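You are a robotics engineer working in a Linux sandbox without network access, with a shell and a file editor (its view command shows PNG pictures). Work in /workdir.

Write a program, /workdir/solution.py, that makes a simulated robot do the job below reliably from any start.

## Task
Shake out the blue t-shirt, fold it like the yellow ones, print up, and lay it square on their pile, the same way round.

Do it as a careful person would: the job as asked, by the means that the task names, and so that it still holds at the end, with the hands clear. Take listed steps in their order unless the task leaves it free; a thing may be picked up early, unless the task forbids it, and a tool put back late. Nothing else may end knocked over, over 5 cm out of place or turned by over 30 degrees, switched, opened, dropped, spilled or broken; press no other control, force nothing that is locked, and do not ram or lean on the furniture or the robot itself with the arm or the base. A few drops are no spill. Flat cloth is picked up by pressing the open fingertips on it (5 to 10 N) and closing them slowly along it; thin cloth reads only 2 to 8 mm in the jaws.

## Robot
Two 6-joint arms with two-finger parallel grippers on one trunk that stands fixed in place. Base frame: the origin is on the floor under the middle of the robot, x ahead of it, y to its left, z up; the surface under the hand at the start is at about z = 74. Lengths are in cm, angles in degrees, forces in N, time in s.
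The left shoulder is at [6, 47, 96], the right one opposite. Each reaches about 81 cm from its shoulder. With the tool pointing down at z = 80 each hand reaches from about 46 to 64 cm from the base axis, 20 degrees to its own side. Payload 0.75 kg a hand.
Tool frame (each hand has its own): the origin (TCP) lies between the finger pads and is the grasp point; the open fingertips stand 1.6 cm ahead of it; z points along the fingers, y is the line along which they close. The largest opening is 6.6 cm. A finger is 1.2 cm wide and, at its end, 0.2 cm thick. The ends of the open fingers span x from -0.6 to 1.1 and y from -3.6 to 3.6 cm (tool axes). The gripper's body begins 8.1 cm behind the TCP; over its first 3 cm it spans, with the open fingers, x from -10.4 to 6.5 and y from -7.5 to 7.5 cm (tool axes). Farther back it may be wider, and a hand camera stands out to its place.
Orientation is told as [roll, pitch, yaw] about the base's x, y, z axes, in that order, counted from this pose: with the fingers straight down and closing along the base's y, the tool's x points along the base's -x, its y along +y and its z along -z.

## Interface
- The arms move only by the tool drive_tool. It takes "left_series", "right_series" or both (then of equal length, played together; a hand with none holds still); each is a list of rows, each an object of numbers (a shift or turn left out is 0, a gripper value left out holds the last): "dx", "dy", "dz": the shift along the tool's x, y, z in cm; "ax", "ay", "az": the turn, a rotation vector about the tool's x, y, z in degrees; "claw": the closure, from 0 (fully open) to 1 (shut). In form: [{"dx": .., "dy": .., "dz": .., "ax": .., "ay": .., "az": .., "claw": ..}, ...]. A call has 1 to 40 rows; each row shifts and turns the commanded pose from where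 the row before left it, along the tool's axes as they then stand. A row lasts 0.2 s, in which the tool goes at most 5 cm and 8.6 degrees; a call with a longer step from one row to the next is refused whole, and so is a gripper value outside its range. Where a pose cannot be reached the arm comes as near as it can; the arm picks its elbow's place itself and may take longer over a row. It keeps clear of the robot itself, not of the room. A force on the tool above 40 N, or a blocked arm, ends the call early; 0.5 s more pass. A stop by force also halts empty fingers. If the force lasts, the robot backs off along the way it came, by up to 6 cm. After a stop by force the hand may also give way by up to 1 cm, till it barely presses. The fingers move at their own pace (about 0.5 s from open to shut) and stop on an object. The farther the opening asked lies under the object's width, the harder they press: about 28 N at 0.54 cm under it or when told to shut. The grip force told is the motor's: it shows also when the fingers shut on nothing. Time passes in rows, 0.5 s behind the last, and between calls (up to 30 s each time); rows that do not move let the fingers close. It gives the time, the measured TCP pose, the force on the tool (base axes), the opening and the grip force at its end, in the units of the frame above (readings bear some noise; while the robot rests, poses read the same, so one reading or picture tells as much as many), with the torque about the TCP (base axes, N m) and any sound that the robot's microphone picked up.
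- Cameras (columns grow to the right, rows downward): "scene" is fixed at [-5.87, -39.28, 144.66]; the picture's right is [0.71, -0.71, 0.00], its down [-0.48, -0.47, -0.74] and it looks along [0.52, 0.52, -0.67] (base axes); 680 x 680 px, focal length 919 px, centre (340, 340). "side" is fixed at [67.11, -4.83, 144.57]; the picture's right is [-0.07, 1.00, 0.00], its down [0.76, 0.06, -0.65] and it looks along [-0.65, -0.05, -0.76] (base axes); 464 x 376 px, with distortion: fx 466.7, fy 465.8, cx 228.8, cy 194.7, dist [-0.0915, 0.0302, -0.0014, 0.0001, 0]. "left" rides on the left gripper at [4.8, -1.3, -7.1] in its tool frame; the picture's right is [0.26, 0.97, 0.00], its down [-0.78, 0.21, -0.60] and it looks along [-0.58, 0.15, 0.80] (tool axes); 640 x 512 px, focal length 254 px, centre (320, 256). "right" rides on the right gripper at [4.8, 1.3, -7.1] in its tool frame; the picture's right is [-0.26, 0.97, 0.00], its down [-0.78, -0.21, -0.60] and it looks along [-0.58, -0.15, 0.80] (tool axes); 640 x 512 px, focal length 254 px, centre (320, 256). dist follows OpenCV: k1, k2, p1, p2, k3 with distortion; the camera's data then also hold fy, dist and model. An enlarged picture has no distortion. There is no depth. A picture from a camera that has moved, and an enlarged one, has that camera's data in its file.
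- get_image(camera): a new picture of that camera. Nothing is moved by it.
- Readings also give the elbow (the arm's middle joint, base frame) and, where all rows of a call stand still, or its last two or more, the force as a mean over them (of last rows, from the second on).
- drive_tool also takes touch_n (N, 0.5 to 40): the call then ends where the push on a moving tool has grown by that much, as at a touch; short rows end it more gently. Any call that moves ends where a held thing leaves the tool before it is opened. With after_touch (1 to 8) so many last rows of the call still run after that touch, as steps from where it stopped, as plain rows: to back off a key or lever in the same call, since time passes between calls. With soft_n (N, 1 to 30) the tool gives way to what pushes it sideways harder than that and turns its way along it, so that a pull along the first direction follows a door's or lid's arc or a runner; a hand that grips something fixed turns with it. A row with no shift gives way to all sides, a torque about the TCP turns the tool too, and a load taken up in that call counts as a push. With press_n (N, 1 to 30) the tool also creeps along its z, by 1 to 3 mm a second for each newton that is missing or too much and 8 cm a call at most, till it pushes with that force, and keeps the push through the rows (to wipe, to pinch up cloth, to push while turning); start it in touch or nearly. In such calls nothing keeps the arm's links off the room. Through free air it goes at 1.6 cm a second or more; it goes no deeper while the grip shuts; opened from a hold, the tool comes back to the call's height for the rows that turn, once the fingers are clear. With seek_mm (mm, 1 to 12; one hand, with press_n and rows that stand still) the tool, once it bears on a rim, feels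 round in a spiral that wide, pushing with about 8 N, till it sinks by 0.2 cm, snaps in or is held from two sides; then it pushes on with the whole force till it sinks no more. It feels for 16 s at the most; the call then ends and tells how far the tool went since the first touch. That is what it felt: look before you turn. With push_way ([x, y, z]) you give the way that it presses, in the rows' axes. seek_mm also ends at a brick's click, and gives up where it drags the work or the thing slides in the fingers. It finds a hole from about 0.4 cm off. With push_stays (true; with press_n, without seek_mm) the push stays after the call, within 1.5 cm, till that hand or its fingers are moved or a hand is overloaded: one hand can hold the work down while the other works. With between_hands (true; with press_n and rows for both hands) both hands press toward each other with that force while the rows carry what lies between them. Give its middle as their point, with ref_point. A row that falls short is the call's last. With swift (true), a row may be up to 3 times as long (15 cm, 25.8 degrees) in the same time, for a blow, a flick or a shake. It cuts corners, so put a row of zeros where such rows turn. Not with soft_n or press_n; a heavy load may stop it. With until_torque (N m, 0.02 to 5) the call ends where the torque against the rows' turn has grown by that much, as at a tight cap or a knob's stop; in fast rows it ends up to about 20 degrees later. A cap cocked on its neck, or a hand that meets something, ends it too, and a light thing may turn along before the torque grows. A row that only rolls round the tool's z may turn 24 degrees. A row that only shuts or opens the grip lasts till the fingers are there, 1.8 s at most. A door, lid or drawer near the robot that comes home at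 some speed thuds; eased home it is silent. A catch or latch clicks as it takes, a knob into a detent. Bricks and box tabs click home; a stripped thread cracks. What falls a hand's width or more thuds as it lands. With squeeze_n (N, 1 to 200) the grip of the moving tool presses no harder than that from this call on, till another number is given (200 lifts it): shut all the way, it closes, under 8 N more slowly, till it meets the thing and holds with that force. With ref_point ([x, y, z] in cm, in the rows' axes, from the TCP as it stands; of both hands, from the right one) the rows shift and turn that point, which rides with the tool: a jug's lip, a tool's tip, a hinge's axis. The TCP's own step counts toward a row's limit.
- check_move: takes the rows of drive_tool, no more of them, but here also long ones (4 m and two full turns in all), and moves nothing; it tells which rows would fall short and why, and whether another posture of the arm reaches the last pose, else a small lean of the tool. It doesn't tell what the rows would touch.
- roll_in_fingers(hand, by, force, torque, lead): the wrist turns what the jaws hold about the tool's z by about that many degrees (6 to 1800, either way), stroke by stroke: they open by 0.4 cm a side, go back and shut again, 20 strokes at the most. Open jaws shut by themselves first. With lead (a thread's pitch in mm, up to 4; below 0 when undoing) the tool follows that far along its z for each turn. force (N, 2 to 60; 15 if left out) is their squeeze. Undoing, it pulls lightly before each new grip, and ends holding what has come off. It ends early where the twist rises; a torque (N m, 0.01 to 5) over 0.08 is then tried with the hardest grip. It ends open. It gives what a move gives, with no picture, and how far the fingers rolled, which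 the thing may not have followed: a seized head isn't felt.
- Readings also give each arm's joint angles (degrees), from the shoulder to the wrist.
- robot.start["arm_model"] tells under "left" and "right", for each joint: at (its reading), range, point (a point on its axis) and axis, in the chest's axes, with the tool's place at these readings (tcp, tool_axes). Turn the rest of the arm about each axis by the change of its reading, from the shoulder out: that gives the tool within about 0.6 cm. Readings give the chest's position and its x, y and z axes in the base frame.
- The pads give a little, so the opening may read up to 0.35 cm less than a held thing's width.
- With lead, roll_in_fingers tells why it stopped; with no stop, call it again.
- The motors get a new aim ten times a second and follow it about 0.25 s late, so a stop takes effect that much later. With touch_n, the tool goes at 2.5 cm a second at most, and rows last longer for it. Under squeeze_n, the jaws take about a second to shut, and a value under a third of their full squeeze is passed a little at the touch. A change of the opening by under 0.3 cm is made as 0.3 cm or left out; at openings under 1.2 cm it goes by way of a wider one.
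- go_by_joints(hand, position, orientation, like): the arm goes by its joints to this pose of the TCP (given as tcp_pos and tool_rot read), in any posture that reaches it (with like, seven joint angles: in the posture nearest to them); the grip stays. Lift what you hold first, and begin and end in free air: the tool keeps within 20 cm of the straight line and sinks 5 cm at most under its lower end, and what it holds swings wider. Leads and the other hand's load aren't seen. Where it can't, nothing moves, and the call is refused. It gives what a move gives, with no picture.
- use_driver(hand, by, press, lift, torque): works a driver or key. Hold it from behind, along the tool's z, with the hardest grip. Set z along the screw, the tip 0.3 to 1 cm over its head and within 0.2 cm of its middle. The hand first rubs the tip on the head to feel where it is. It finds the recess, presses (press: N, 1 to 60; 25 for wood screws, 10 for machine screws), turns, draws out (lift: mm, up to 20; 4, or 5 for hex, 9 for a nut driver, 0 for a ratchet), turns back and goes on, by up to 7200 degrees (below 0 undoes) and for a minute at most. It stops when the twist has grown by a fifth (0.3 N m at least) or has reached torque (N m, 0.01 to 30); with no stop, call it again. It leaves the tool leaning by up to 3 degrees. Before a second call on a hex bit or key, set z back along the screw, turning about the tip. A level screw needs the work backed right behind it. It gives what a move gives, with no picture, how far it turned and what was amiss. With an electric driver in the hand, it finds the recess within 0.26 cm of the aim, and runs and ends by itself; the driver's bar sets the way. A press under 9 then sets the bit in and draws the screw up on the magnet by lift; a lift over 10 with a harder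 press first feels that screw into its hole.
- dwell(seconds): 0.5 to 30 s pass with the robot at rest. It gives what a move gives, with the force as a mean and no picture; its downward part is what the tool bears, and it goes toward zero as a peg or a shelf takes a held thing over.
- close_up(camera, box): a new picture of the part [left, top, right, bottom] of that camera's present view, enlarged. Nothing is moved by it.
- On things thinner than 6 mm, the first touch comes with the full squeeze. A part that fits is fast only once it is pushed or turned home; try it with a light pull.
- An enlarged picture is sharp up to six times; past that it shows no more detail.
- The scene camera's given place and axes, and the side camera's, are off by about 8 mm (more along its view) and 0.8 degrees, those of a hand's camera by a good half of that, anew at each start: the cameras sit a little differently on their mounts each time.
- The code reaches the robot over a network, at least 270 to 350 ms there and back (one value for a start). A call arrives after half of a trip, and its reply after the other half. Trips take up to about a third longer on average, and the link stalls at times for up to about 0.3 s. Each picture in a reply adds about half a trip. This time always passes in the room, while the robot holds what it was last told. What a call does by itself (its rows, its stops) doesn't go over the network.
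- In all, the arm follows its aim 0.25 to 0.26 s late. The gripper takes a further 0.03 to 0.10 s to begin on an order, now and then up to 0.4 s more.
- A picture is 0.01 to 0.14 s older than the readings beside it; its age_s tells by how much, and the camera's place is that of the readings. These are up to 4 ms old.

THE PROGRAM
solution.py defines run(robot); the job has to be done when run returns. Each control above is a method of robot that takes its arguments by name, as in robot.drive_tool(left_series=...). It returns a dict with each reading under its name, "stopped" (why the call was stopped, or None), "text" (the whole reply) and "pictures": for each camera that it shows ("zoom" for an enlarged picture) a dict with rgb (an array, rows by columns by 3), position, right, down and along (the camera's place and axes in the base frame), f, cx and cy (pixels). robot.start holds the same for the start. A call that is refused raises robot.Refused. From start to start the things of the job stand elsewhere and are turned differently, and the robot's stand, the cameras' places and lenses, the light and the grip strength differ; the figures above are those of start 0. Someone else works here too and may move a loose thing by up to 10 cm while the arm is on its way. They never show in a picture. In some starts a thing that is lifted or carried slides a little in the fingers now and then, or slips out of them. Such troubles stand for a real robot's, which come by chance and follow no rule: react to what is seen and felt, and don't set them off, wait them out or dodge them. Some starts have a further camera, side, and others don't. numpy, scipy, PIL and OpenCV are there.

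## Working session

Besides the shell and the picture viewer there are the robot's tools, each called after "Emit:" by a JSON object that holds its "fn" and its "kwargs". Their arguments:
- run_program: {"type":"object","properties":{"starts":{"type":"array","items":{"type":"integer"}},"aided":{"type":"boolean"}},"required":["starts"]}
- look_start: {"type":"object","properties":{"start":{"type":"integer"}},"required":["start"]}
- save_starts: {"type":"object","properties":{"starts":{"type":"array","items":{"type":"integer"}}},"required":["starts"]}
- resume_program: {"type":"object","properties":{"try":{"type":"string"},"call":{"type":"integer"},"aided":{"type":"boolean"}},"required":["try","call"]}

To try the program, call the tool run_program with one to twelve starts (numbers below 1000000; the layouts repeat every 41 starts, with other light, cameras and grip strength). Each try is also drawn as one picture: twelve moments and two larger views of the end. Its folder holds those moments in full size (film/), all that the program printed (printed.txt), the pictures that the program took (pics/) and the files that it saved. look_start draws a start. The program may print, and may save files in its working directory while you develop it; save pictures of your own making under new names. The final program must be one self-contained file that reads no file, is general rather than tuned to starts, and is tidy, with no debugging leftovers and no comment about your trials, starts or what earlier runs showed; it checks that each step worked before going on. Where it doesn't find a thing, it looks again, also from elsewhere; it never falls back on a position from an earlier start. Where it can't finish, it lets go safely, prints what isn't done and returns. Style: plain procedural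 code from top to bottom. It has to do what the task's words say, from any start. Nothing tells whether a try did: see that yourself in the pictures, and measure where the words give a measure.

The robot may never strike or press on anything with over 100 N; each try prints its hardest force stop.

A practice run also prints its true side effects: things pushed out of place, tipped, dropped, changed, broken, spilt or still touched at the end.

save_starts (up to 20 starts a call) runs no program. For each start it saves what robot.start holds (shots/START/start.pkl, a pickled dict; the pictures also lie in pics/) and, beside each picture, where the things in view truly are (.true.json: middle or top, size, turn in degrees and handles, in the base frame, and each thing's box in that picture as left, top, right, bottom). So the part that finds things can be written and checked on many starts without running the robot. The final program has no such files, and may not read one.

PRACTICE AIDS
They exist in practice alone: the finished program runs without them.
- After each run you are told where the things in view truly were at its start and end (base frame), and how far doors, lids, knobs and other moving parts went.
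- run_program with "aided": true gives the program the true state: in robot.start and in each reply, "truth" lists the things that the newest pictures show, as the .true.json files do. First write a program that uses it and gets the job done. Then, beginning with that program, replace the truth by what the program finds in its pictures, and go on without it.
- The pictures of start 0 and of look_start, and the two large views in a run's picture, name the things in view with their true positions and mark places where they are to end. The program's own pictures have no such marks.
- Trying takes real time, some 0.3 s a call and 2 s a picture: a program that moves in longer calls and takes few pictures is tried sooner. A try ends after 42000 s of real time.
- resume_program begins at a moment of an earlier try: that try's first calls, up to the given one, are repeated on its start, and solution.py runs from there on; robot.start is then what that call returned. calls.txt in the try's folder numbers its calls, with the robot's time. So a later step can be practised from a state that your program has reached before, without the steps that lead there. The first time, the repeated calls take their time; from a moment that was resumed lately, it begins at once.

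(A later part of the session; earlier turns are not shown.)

Emit:
{"fn": "run_program", "kwargs": {"starts": [0,13,18,22,2,4,36,10,11,17,25,27]}}

```text
start 0: the program ran to its end; ended at 165 s after 89 calls; force stops 0; side effects: none; picture: runs/009_start0/film.png
truly, at the start (base frame, cm): blue t-shirt middle [36.7, -9.7, 77.2], its own corners (two of the hem, then the upper outer ends) [[29.1, -7.5, 74.1], [36.2, -9.2, 74.1], [38.1, -20.7, 74.1], [34.0, -0.6, 74.1]], the middle of its top edge [43.9, -14.6, 74.5], 21% lying open; checked napkin middle [40.2, -43.4, 76.5], its own corners [[38.0, -43.2, 75.2], [38.1, -31.9, 74.4], [40.0, -54.7, 77.2], [36.7, -49.5, 74.0]], 19% lying open; folded yellow t-shirt middle [45.3, 36.2, 77.1], turned -76.0 degrees; folded yellow t-shirt middle [46.6, 36.3, 75.0], turned -79.0 degrees
truly, at the end (base frame, cm): blue t-shirt middle [43.5, -1.5, 75.1], its own corners (two of the hem, then the upper outer ends) [[65.3, 5.0, 75.6], [62.5, -6.8, 75.6], [32.9, -8.1, 74.8], [33.5, 5.6, 74.2]], the middle of its top edge [25.1, -0.7, 76.6], 46% lying open
stop: a corner is out of the left hand's reach

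start 13: the program ran to its end; ended at 229 s after 115 calls; force stops 1, the hardest at 40 N; side effects: guest pile was pushed out of place; picture: runs/009_start13/film.png
truly, at the start (base frame, cm): blue t-shirt middle [37.8, -5.6, 77.2], its own corners (two of the hem, then the upper outer ends) [[30.0, -3.7, 74.1], [37.2, -5.0, 74.1], [39.6, -16.5, 74.1], [34.7, 3.4, 74.1]], the middle of its top edge [45.1, -10.2, 74.5], 20% lying open; checked napkin middle [40.2, -43.4, 76.5], its own corners [[38.0, -43.2, 75.2], [38.1, -31.9, 74.4], [40.0, -54.7, 77.2], [36.7, -49.5, 74.0]], 19% lying open; folded yellow t-shirt middle [45.6, 32.0, 77.1], turned -86.0 degrees; folded yellow t-shirt middle [46.9, 31.5, 75.0], turned -89.0 degrees
truly, at the end (base frame, cm): blue t-shirt middle [35.6, 0.4, 75.5], its own corners (two of the hem, then the upper outer ends) [[31.7, 7.4, 78.5], [28.1, -3.2, 76.7], [31.5, -7.9, 74.1], [33.2, 7.8, 74.1]], the middle of its top edge [23.4, -0.5, 75.5], 29% lying open; folded yellow t-shirt middle [42.9, 25.5, 77.1], turned -92.0 degrees; folded yellow t-shirt middle [44.2, 25.5, 75.0], turned -94.0 degrees
stop: stopped in row 2 (right hand): the force on the tool passed

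start 18: the program ran to its end; ended at 245 s after 120 calls; force stops 0; side effects: none; picture: runs/009_start18/film.png
truly, at the start (base frame, cm): blue t-shirt middle [38.3, -9.4, 77.2], its own corners (two of the hem, then the upper outer ends) [[30.3, -9.3, 74.1], [37.6, -9.0, 74.1], [42.5, -19.6, 74.1], [33.3, -1.3, 74.1]], the middle of its top edge [46.5, -12.2, 74.5], 21% lying open; checked napkin middle [40.2, -43.4, 76.5], its own corners [[38.0, -43.2, 75.2], [38.1, -31.9, 74.4], [40.0, -54.7, 77.2], [36.7, -49.5, 74.0]], 19% lying open
truly, at the end (base frame, cm): blue t-shirt middle [45.2, 37.4, 79.7], its own corners (two of the hem, then the upper outer ends) [[49.7, 46.2, 79.9], [50.6, 30.3, 79.1], [55.4, 29.2, 78.2], [46.9, 45.3, 81.6]], the middle of its top edge [56.3, 41.5, 76.9], 29% lying open; folded yellow t-shirt middle [44.4, 37.3, 77.1], turned -83.0 degrees; folded yellow t-shirt middle [46.2, 37.7, 75.0], turned -83.0 degrees; checked napkin middle [40.2, -43.4, 76.5], its own corners [[38.0, -43.2, 75.2], [38.1, -31.9, 74.4], [40.0, -54.7, 77.2], [36.7, -49.5, 74.0]], 19% lying open
top [ 1.3 -0.2] 23.2 21.1

start 22: the program ran to its end; ended at 254 s after 121 calls; force stops 0; side effects: none; picture: runs/009_start22/film.png
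truly, at the start (base frame, cm): blue t-shirt middle [41.0, -4.7, 77.2], its own corners (two of the hem, then the upper outer ends) [[33.2, -6.3, 74.1], [40.2, -4.5, 74.1], [47.3, -13.8, 74.1], [34.4, 2.1, 74.1]], the middle of its top edge [49.6, -5.7, 74.5], 21% lying open; folded yellow t-shirt middle [45.4, 32.9, 77.1], turned -92.0 degrees; folded yellow t-shirt middle [46.4, 31.8, 75.0], turned -95.0 degrees; checked napkin middle [40.2, -43.4, 76.5], its own corners [[38.0, -43.2, 75.2], [38.1, -31.9, 74.4], [40.0, -54.7, 77.2], [36.7, -49.5, 74.0]], 19% lying open
truly, at the end (base frame, cm): blue t-shirt middle [45.4, 31.7, 79.0], its own corners (two of the hem, then the upper outer ends) [[44.9, 43.0, 74.5], [47.3, 24.0, 78.3], [51.4, 21.1, 75.4], [48.8, 40.2, 79.7]], the middle of its top edge [56.8, 30.5, 74.8], 34% lying open; folded yellow t-shirt middle [43.3, 32.7, 77.1], turned -88.0 degrees; folded yellow t-shirt middle [45.4, 32.2, 75.0], turned -89.0 degrees; checked napkin middle [40.2, -43.4, 76.5], its own corners [[38.0, -43.2, 75.2], [38.1, -31.9, 74.4], [40.0, -54.7, 77.2], [36.7, -49.5, 74.0]], 19% lying open
top [ 1.3 -0.2] 23.7 23.9

start 2: the program ran to its end; ended at 174 s after 95 calls; force stops 0; side effects: guest pile was pushed out of place; picture: runs/009_start2/film.png
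truly, at the start (base frame, cm): blue t-shirt middle [32.6, -12.5, 77.2], its own corners (two of the hem, then the upper outer ends) [[24.7, -13.2, 74.1], [31.9, -12.1, 74.1], [37.9, -22.1, 74.1], [26.8, -5.0, 74.1]], the middle of its top edge [41.0, -14.4, 74.5], 20% lying open; folded yellow t-shirt middle [40.9, 21.7, 77.1], turned -80.0 degrees; folded yellow t-shirt middle [42.2, 21.8, 75.0], turned -83.0 degrees; checked napkin middle [35.2, -48.4, 76.5], its own corners [[33.0, -48.2, 75.2], [33.1, -36.9, 74.4], [35.0, -59.7, 77.2], [31.7, -54.5, 74.0]], 19% lying open
truly, at the end (base frame, cm): blue t-shirt middle [42.8, -1.2, 75.1], its own corners (two of the hem, then the upper outer ends) [[63.9, 3.1, 76.0], [62.9, -8.2, 74.9], [32.8, -7.5, 74.5], [35.9, 5.4, 74.8]], the middle of its top edge [24.7, -3.2, 74.5], 44% lying open; folded yellow t-shirt middle [39.6, 33.5, 77.1], turned -88.0 degrees
stop: a corner is out of the left hand's reach

start 4: the program ran to its end; ended at 178 s after 95 calls; force stops 0; side effects: guest pile was pushed out of place; picture: runs/009_start4/film.png
truly, at the start (base frame, cm): blue t-shirt middle [32.5, -3.9, 77.2], its own corners (two of the hem, then the upper outer ends) [[24.6, -3.2, 74.1], [31.9, -3.5, 74.1], [36.0, -14.4, 74.1], [28.2, 4.5, 74.1]], the middle of its top edge [40.5, -7.4, 74.5], 21% lying open; checked napkin middle [35.2, -43.4, 76.5], its own corners [[33.0, -43.2, 75.2], [33.1, -31.9, 74.4], [35.0, -54.7, 77.2], [31.7, -49.5, 74.0]], 19% lying open; folded yellow t-shirt middle [41.5, 29.5, 77.1], turned -115.0 degrees; folded yellow t-shirt middle [42.0, 28.9, 75.0], turned -117.0 degrees
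truly, at the end (base frame, cm): blue t-shirt middle [44.7, -3.4, 75.0], its own corners (two of the hem, then the upper outer ends) [[65.5, 6.4, 74.2], [64.2, -7.9, 76.0], [35.7, -13.1, 74.1], [34.7, 2.8, 74.3]], the middle of its top edge [26.9, -5.3, 75.1], 45% lying open; folded yellow t-shirt middle [41.2, 34.9, 77.1], turned -112.0 degrees
stop: a corner is out of the left hand's reach

start 36: the program ran to its end; ended at 234 s after 117 calls; force stops 0; side effects: guest pile was pushed out of place; picture: runs/009_start36/film.png
truly, at the start (base frame, cm): blue t-shirt middle [37.4, -8.3, 77.2], its own corners (two of the hem, then the upper outer ends) [[29.8, -5.9, 74.1], [36.9, -7.8, 74.1], [38.5, -19.3, 74.1], [35.0, 0.8, 74.1]], the middle of its top edge [44.4, -13.4, 74.5], 20% lying open; folded yellow t-shirt middle [45.8, 24.7, 77.1], turned -55.0 degrees; folded yellow t-shirt middle [46.9, 24.3, 75.0], turned -58.0 degrees; checked napkin middle [40.2, -43.4, 76.5], its own corners [[38.0, -43.2, 75.2], [38.1, -31.9, 74.4], [40.0, -54.7, 77.2], [36.7, -49.5, 74.0]], 19% lying open
truly, at the end (base frame, cm): blue t-shirt middle [33.3, -1.3, 75.5], its own corners (two of the hem, then the upper outer ends) [[27.7, 2.5, 76.1], [26.8, -6.4, 75.9], [32.0, -10.0, 74.1], [28.4, 8.6, 74.1]], the middle of its top edge [21.7, -1.6, 73.8], 26% lying open; folded yellow t-shirt middle [40.9, 23.6, 77.1], turned -99.0 degrees; folded yellow t-shirt middle [42.1, 22.9, 75.0], turned -99.0 degrees
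stop: the pinch missed

start 10: the program ran to its end; ended at 113 s after 60 calls; force stops 0; side effects: guest pile was pushed out of place; picture: runs/009_start10/film.png
truly, at the start (base frame, cm): blue t-shirt middle [32.0, -12.2, 77.2], its own corners (two of the hem, then the upper outer ends) [[24.8, -15.5, 74.1], [31.3, -12.1, 74.1], [40.2, -19.6, 74.1], [24.1, -7.1, 74.1]], the middle of its top edge [40.7, -11.3, 74.5], 20% lying open; folded yellow t-shirt middle [40.7, 26.5, 77.1], turned -100.0 degrees; folded yellow t-shirt middle [41.6, 25.1, 75.0], turned -102.0 degrees; checked napkin middle [35.2, -48.4, 76.5], its own corners [[33.0, -48.2, 75.2], [33.1, -36.9, 74.4], [35.0, -59.7, 77.2], [31.7, -54.5, 74.0]], 19% lying open
truly, at the end (base frame, cm): blue t-shirt middle [38.1, -4.0, 74.7], its own corners (two of the hem, then the upper outer ends) [[55.6, 8.1, 74.2], [55.9, -19.8, 74.3], [29.5, -25.0, 75.6], [28.1, 17.9, 75.4]], the middle of its top edge [34.6, -2.4, 74.6], 73% lying open; folded yellow t-shirt middle [39.9, 33.3, 77.1], turned -96.0 degrees
stop: no hem

start 11: the program ran to its end; ended at 251 s after 120 calls; force stops 0; side effects: none; picture: runs/009_start11/film.png
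truly, at the start (base frame, cm): blue t-shirt middle [39.2, -10.8, 77.2], its own corners (two of the hem, then the upper outer ends) [[31.4, -12.3, 74.1], [38.5, -10.6, 74.1], [45.3, -20.0, 74.1], [32.8, -3.9, 74.1]], the middle of its top edge [47.8, -12.1, 74.5], 21% lying open; folded yellow t-shirt middle [45.4, 30.3, 77.1], turned -84.0 degrees; folded yellow t-shirt middle [46.7, 30.0, 75.0], turned -87.0 degrees; checked napkin middle [40.2, -43.4, 76.5], its own corners [[38.0, -43.2, 75.2], [38.1, -31.9, 74.4], [40.0, -54.7, 77.2], [36.7, -49.5, 74.0]], 19% lying open
truly, at the end (base frame, cm): blue t-shirt middle [44.4, 29.7, 79.7], its own corners (two of the hem, then the upper outer ends) [[48.9, 40.1, 78.5], [45.9, 18.9, 74.2], [51.7, 22.5, 79.0], [45.6, 35.6, 79.4]], the middle of its top edge [55.2, 29.9, 78.6], 29% lying open; folded yellow t-shirt middle [44.9, 30.4, 77.1], turned -83.0 degrees; folded yellow t-shirt middle [46.1, 30.2, 75.0], turned -86.0 degrees; checked napkin middle [40.2, -43.4, 76.5], its own corners [[38.0, -43.2, 75.2], [38.1, -31.9, 74.4], [40.0, -54.7, 77.2], [36.7, -49.5, 74.0]], 19% lying open
top [ 0.1 -0.9] 22.1 23.2

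start 17: the program ran to its end; ended at 283 s after 132 calls; force stops 0; side effects: none; picture: runs/009_start17/film.png
truly, at the start (base frame, cm): blue t-shirt middle [37.8, -1.2, 77.2], its own corners (two of the hem, then the upper outer ends) [[30.2, -3.5, 74.1], [37.0, -1.0, 74.1], [44.9, -9.6, 74.1], [30.6, 4.9, 74.1]], the middle of its top edge [46.4, -1.4, 74.5], 21% lying open; folded yellow t-shirt middle [45.7, 29.7, 77.1], turned -75.0 degrees; folded yellow t-shirt middle [47.0, 29.9, 75.0], turned -78.0 degrees; checked napkin middle [40.2, -43.4, 76.5], its own corners [[38.0, -43.2, 75.2], [38.1, -31.9, 74.4], [40.0, -54.7, 77.2], [36.7, -49.5, 74.0]], 19% lying open
truly, at the end (base frame, cm): blue t-shirt middle [46.5, 29.7, 78.4], its own corners (two of the hem, then the upper outer ends) [[46.3, 39.7, 74.2], [48.2, 19.3, 75.2], [53.2, 25.3, 82.3], [46.4, 45.6, 74.1]], the middle of its top edge [58.5, 30.4, 74.2], 38% lying open; folded yellow t-shirt middle [44.8, 29.4, 77.1], turned -77.0 degrees; folded yellow t-shirt middle [46.2, 30.0, 75.0], turned -81.0 degrees; checked napkin middle [40.2, -43.4, 76.5], its own corners [[38.0, -43.2, 75.2], [38.1, -31.9, 74.4], [40.0, -54.7, 77.2], [36.7, -49.5, 74.0]], 19% lying open
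top [1.4 1.4] 24.2 26.5

start 25: the program ran to its end; ended at 181 s after 95 calls; force stops 0; side effects: guest pile was pushed out of place; picture: runs/009_start25/film.png
truly, at the start (base frame, cm): blue t-shirt middle [40.0, -10.1, 77.2], its own corners (two of the hem, then the upper outer ends) [[32.3, -8.2, 74.1], [39.4, -9.6, 74.1], [41.7, -21.0, 74.1], [37.0, -1.1, 74.1]], the middle of its top edge [47.3, -14.8, 74.5], 21% lying open; folded yellow t-shirt middle [45.8, 18.7, 77.1], turned -84.0 degrees; folded yellow t-shirt middle [47.2, 18.4, 75.0], turned -86.0 degrees; checked napkin middle [40.2, -53.4, 76.5], its own corners [[38.0, -53.2, 75.2], [38.1, -41.9, 74.4], [40.0, -64.7, 77.2], [36.7, -59.5, 74.0]], 19% lying open
truly, at the end (base frame, cm): blue t-shirt middle [43.3, -3.0, 75.1], its own corners (two of the hem, then the upper outer ends) [[64.9, 6.3, 75.7], [63.0, -8.6, 75.2], [34.0, -12.6, 74.1], [35.3, 5.1, 75.1]], the middle of its top edge [24.5, -3.8, 75.0], 45% lying open; folded yellow t-shirt middle [44.1, 33.2, 77.1], turned -90.0 degrees
stop: a corner is out of the left hand's reach

start 27: the program ran to its end; ended at 173 s after 95 calls; force stops 0; side effects: none; picture: runs/009_start27/film.png
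truly, at the start (base frame, cm): blue t-shirt middle [35.8, -11.8, 77.2], its own corners (two of the hem, then the upper outer ends) [[28.1, -9.8, 74.1], [35.2, -11.3, 74.1], [37.5, -22.7, 74.1], [32.9, -2.8, 74.1]], the middle of its top edge [43.1, -16.5, 74.5], 21% lying open; folded yellow t-shirt middle [40.4, 28.8, 77.1], turned -88.0 degrees; folded yellow t-shirt middle [41.5, 28.1, 75.0], turned -91.0 degrees; checked napkin middle [35.2, -48.4, 76.5], its own corners [[33.0, -48.2, 75.2], [33.1, -36.9, 74.4], [35.0, -59.7, 77.2], [31.7, -54.5, 74.0]], 19% lying open
truly, at the end (base frame, cm): blue t-shirt middle [41.7, -2.7, 75.1], its own corners (two of the hem, then the upper outer ends) [[63.0, 5.3, 76.6], [61.4, -5.6, 76.7], [31.5, -11.6, 74.1], [30.8, 4.5, 74.7]], the middle of its top edge [23.2, -2.4, 74.2], 45% lying open; folded yellow t-shirt middle [39.8, 32.9, 77.1], turned -87.0 degrees; folded yellow t-shirt middle [41.0, 32.4, 75.0], turned -90.0 degrees
stop: a corner is out of the left hand's reach
```

```bash
cd /workdir; ls; wc -l src/* dev/*.py; ls runs | tail -30
```

```text
__pycache__
dev
old
pics
runs
shots
solution.py
src
start0
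v
    85 src/a_head.py
    81 src/b_arm.py
   127 src/c_move.py
    92 src/d_cal.py
   225 src/e_see.py
   136 src/f_grip.py
    72 src/g_look.py
    68 src/h_shake.py
    69 src/i_fold.py
   131 src/j_pile.py
    64 dev/ba.py
    61 dev/ba2.py
   103 dev/base.py
    25 dev/big.py
    27 dev/e2.py
    59 dev/e3.py
    36 dev/e4.py
    36 dev/e5.py
    37 dev/e6.py
    23 dev/lib.py
    90 dev/mock.py
    17 dev/ov.py
     9 dev/sheet.py
    13 dev/t1.py
     5 dev/t10.py
     9 dev/t11.py
    15 dev/t12.py
    24 dev/t13.py
    11 dev/t14.py
     3 dev/t2.py
    17 dev/t3.py
    10 dev/t4.py
     6 dev/t5.py
    21 dev/t6.py
    11 dev/t7.py
    11 dev/t8.py
    32 dev/t9.py
    51 dev/tracer.py
    27 dev/util.py
  1939 total
006_start27
006_start4
006_start6
007_start0
007_start1
007_start23
007_start24
007_start28
007_start31
007_start36
007_start39
007_start8
008_start0
008_start1
008_start23
008_start31
008_start39
008_start8
009_start0
009_start10
009_start11
009_start13
009_start17
009_start18
009_start2
009_start22
009_start25
009_start27
009_start36
009_start4
```

```bash
cd /workdir; cat src/a_head.py src/b_arm.py src/c_move.py
```

```text
"""Shake out the blue t-shirt, fold it like the yellow ones and lay it on their pile."""
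from types import SimpleNamespace

import cv2
import numpy as np
from scipy import ndimage
from scipy.spatial import cKDTree
from scipy.spatial.transform import Rotation

HANDS = ("left", "right")
SIDE = {"left": 1, "right": -1}
TABLE = 74.0
UP = np.array([0.0, 0.0, 1.0])
TOOL_DOWN = np.diag([-1.0, 1.0, -1.0])
TIP = 1.6
JAW = 6.6
HELD = 0.08

S = SimpleNamespace()


class GiveUp(Exception):
    """The job cannot be carried on."""


class Mishap(Exception):
    """A step went wrong; the job goes on from what is seen."""


class Missed(Mishap):
    """A pinch took no cloth, and the shirt lies as it did."""


# ---------------------------------------------------------------- geometry

def norm(v):
    return float(np.linalg.norm(v))


def unit(v):
    return np.asarray(v, float) / max(norm(v), 1e-9)


def heading(degrees):
    return np.array([np.cos(np.radians(degrees)), np.sin(np.radians(degrees))])


def bearing(v):
    return float(np.degrees(np.arctan2(v[1], v[0])))


def wrap(degrees, period=360.0):
    return (degrees + period / 2) % period - period / 2


def left_of(v):
    return np.array([-v[1], v[0]])


def turned(v, degrees):
    return np.asarray(v) * heading(degrees)[0] + left_of(v) * heading(degrees)[1]


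def above(xy, height):
    return np.array([xy[0], xy[1], TABLE + height])


def turn(vector):
    return Rotation.from_rotvec(vector, degrees=True).as_matrix()


def tilted(frame, way, degrees):
    """A tool frame whose fingers are swung from pointing down toward this level way."""
    return turn(degrees * unit(np.cross([way[0], way[1], 0], UP))) @ frame


def turn_between(a, b):
    """Rotation vector, in a's axes, that turns frame a into frame b."""
    return Rotation.from_matrix(a.T @ b).as_rotvec(degrees=True)


def tool_axes(roll_pitch_yaw):
    return Rotation.from_euler("xyz", roll_pitch_yaw, degrees=True).as_matrix() @ TOOL_DOWN


# ---------------------------------------------------------------- arms

JOINTS = [0, 1, 3, 4, 5, 6]
ELBOW_SET = np.array([0, -11.3, 11.3, 0, 0, 0])
LIMITS = np.array([[-165, 165], [-98, 68.3], [28, 170], [-165, 165], [10, 119], [-166, 166]])


def read_arms(start):
    """Shoulder places and link lengths, from the arm model."""
    S.shoulder, S.links = {}, {}
    for hand in HANDS:
        model = start["arm_model"][hand]
        chain = np.array([model["point"][1], model["point"][3], model["point"][5], model["tcp"]])
        S.shoulder[hand] = chain[0] + start["chest position"]
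        S.links[hand] = np.linalg.norm(np.diff(chain, axis=0), axis=1)


def joint_axes(hand, q):
    """Each joint's axis and a point on it, then the TCP and the tool's axes."""
    sign = -SIDE[hand]
    axes = np.array([[0, 0, sign], [0, 1, 0], [0, 1, 0], [0, 0, sign], [0, 1, 0], [0, 0, sign]], float)
    upper, fore, tool = S.links[hand]
    place, frame, ways, points = S.shoulder[hand], np.eye(3), [], []
    for axis, angle, length in zip(axes, q - ELBOW_SET, (0, upper, fore, 0, 0, tool)):
        ways.append(frame @ axis)
        points.append(place)
        frame = frame @ turn(axis * angle)
        place = place + length * frame[:, 2]
    return np.array(ways), np.array(points), place, frame


def forward(hand, q):
    return joint_axes(hand, q)[2:]


def inverse(hand, place, frame):
    """Joint angles for a tool pose, elbow up; a wrist out of reach gives a straight arm."""
    upper, fore, tool = S.links[hand]
    wrist = place - tool * frame[:, 2] - S.shoulder[hand]
    swing = np.arctan2(wrist[1], wrist[0])
    bend = np.arccos(np.clip((wrist @ wrist - upper ** 2 - fore ** 2) / (2 * upper * fore), -1, 1))
    rise = (np.arctan2(wrist[2], np.hypot(wrist[0], wrist[1]))
            + np.arctan2(fore * np.sin(bend), upper + fore * np.cos(bend)))
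    hinge = np.array([-np.sin(swing), np.cos(swing), 0])
    along = np.cos(rise - bend) * np.array([np.cos(swing), np.sin(swing), 0]) + np.sin(rise - bend) * UP
    pitch_axis = unit(np.cross(along, frame[:, 2]))
    twist = np.arctan2(np.cross(hinge, pitch_axis) @ along, hinge @ pitch_axis)
    pitch = np.arccos(np.clip(along @ frame[:, 2], -1, 1))
    roll = np.arctan2(np.cross(pitch_axis, frame[:, 1]) @ frame[:, 2], pitch_axis @ frame[:, 1])
    sign = -SIDE[hand]
    return np.degrees([sign * swing, np.pi / 2 - rise, bend, sign * twist, pitch, sign * roll]) + ELBOW_SET


def motor_angles(hand, place, frame):
    return inverse(hand, place, frame) - S.offset[hand][:6]


def reaches(hand, place, frame):
    q = motor_angles(hand, place, frame)
    return bool(np.all(q > LIMITS[:, 0]) and np.all(q < LIMITS[:, 1]))


def leaning(hand, place, frame, least=0.0):
    """The frame, leaned away from the shoulder by as little as it takes to reach the place."""
    for lean in np.arange(least, 100.0, 1.5):
        leaned = tilted(frame, place - S.shoulder[hand], lean)
        if reaches(hand, place, leaned):
            return leaned
    return None


def read_joints(hand, reading=None):
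    """Joint angles that give exactly the pose that was read."""
    reading = reading or S.reading
    return inverse(hand, np.array(reading[hand + "_tcp_pos"]), tool_axes(reading[hand + "_tool_rot"]))


def true_pose(hand):
    return forward(hand, read_joints(hand) + S.offset[hand][:6])


# ---------------------------------------------------------------- moving

def pose(place=None, frame=None, gap=None):
    """What a hand is to reach: TCP, tool axes and opening. What is left out stays."""
    return place, frame, gap


def rows_for(legs):
    """Cut legs into steps of one row each. A leg holds a pose for one or both hands, and may
    give the least number of rows ("rows") and the longest step ("step")."""
    now, steps = dict(S.goal), []
    for leg in legs:
        ends = {hand: tuple(old if new is None else new for old, new in zip(now[hand], leg.get(hand, pose())))
                for hand in HANDS}
        step, count = leg.get("step", 4.6), leg.get("rows", 1)
        turns = {hand: turn_between(now[hand][1], ends[hand][1]) for hand in HANDS}
        joints = {hand: [inverse(hand, *end[hand][:2]) for end in (now, ends)] for hand in HANDS}
        rolls = {hand: abs(joints[hand][1][5] - joints[hand][0][5]) for hand in HANDS}
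        for hand in HANDS:
            angle = max(norm(turns[hand]), 0.8 * rolls[hand] * (rolls[hand] > 100))
            count = max(count, int(np.ceil(max(norm(ends[hand][0] - now[hand][0]) / step, angle / (1.7 * max(step, 4.6))))))
        for share in np.arange(1, count + 1) / count:
            steps.append({})
            for hand in HANDS:
                place = now[hand][0] + share * (ends[hand][0] - now[hand][0])
                frame = now[hand][1] @ turn(share * turns[hand])
                if max(norm(turns[hand]), rolls[hand]) > 100:
                    first, last = joints[hand]
                    frame = forward(hand, first + share * (last - first))[1]
                if not reaches(hand, place, frame):
                    frame = leaning(hand, place, frame)
                    if frame is None:
                        raise Mishap("the %s hand cannot reach %s" % (hand, place.round()))
                steps[-1][hand] = (place, frame, now[hand][2] + share * (ends[hand][2] - now[hand][2]))
        now = dict(steps[-1])
    return steps


def motor_rows(steps, limit):
    """The rows that drive_tool takes, each with the goal and the command that it leads to."""
    aim, rows = dict(S.aim), []
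    for step in steps:
        ends = {hand: forward(hand, motor_angles(hand, *step[hand][:2])) for hand in HANDS}
        ends = {hand: (ends[hand][0] + S.nudge[hand], ends[hand][1]) for hand in HANDS}
        parts = int(np.ceil(max(max(norm(ends[hand][0] - aim[hand][0]) / 4.98,
                                    norm(turn_between(aim[hand][1], ends[hand][1])) / 8.58, 1e-6)
                                for hand in HANDS) / limit))
        for left in range(parts, 0, -1):
            row = {}
            for hand in HANDS:
                place, frame = aim[hand]
                shift, twist = (ends[hand][0] - place) / left, turn_between(frame, ends[hand][1]) / left
                values = [*(frame.T @ shift), *twist, np.clip(1 - step[hand][2] / JAW, 0, 1)]
                row[hand] = dict(zip(("dx", "dy", "dz", "ax", "ay", "az", "claw"), map(float, values)))
                aim[hand] = (place + shift, frame @ turn(twist))
            rows.append((row, step, dict(aim)))
    return rows


def move(*legs, **options):
    """Play the legs. Raises Mishap if they are cut short or a hand loses the cloth."""
    hands = [hand for hand in HANDS if any(hand in leg for leg in legs)]
    rows = motor_rows(rows_for(legs), 3 if options.get("swift") else 1)
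    for begin in range(0, len(rows), 40):
        chunk = rows[begin:begin + 40]
        series = {hand + "_series": [row[hand] for row, _, _ in chunk] for hand in hands}
        S.reading = S.robot.drive_tool(**series, **options)
        for hand in hands:
            S.goal[hand], S.aim[hand] = chunk[-1][1][hand], chunk[-1][2][hand]
        trace("move", len(chunk), reading=True)
        astray = any(norm(true_pose(hand)[0] - S.goal[hand][0]) > 6.0 for hand in hands)
        if S.reading["stopped"] or "out of reach" in S.reading["text"] or astray:
            for hand in hands:
                S.goal[hand] = (*true_pose(hand), 0.0 if hand in S.holding else width(hand))
                S.aim[hand] = forward(hand, read_joints(hand))
                S.nudge[hand], S.adrift[hand] = np.zeros(3), True
            raise Mishap(S.reading["stopped"] or "an arm fell short")
        if any(width(hand) < HELD for hand in S.holding):
            raise Mishap("the cloth slipped out")


def anchor(hand):
    """Go to the present goal by joints, so that the command is known exactly again."""
    place, frame, gap = S.goal[hand]
    S.goal[hand] = (place, leaning(hand, place, frame), gap)
    S.aim[hand] = forward(hand, motor_angles(hand, *S.goal[hand][:2]))
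    angles = Rotation.from_matrix(S.aim[hand][1] @ TOOL_DOWN).as_euler("xyz", degrees=True)
    S.reading = S.robot.go_by_joints(hand=hand, position=S.aim[hand][0].tolist(), orientation=angles.tolist(),
                                     like=list(S.reading[hand + "_joint angles"]))
    S.nudge[hand], S.adrift[hand] = np.zeros(3), False
    trace("anchor", hand, reading=True)


def trim(hands):
    """Add to the command what the soft joints have left the hands short of, sideways."""
    for hand in hands:
        short = (S.goal[hand][0] - true_pose(hand)[0]) * [1, 1, 0]
        S.nudge[hand] = np.clip(S.nudge[hand] + 0.8 * short, -1.2, 1.2)


def width(hand):
    return S.reading[hand + "_grip_width"]


def snap(hand):
    view = as_view(hand, S.robot.get_image(camera=hand)["pictures"][hand], S.reading)
    trace("snap", hand, view=view)
    return view


def wake(robot):
    S.robot, S.reading = robot, robot.start
    read_arms(robot.start)
    S.offset = {hand: np.zeros(len(OFFSET_SPREAD)) for hand in HANDS}
    S.goal = {hand: (*true_pose(hand), JAW) for hand in HANDS}
    S.aim = {hand: S.goal[hand][:2] for hand in HANDS}
    S.nudge = {hand: np.zeros(3) for hand in HANDS}
    S.adrift = {hand: True for hand in HANDS}
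    S.holding, S.pile, S.trail = {}, None, []


def upright(hand, place, yaw, lean=0.0):
    """An open hand at this place, as nearly upright as it can be; yaw is told for the left hand."""
    place = np.array(place, float)
    return pose(place, leaning(hand, place, tool_axes([0, 0, yaw * SIDE[hand]]), lean), JAW)
```

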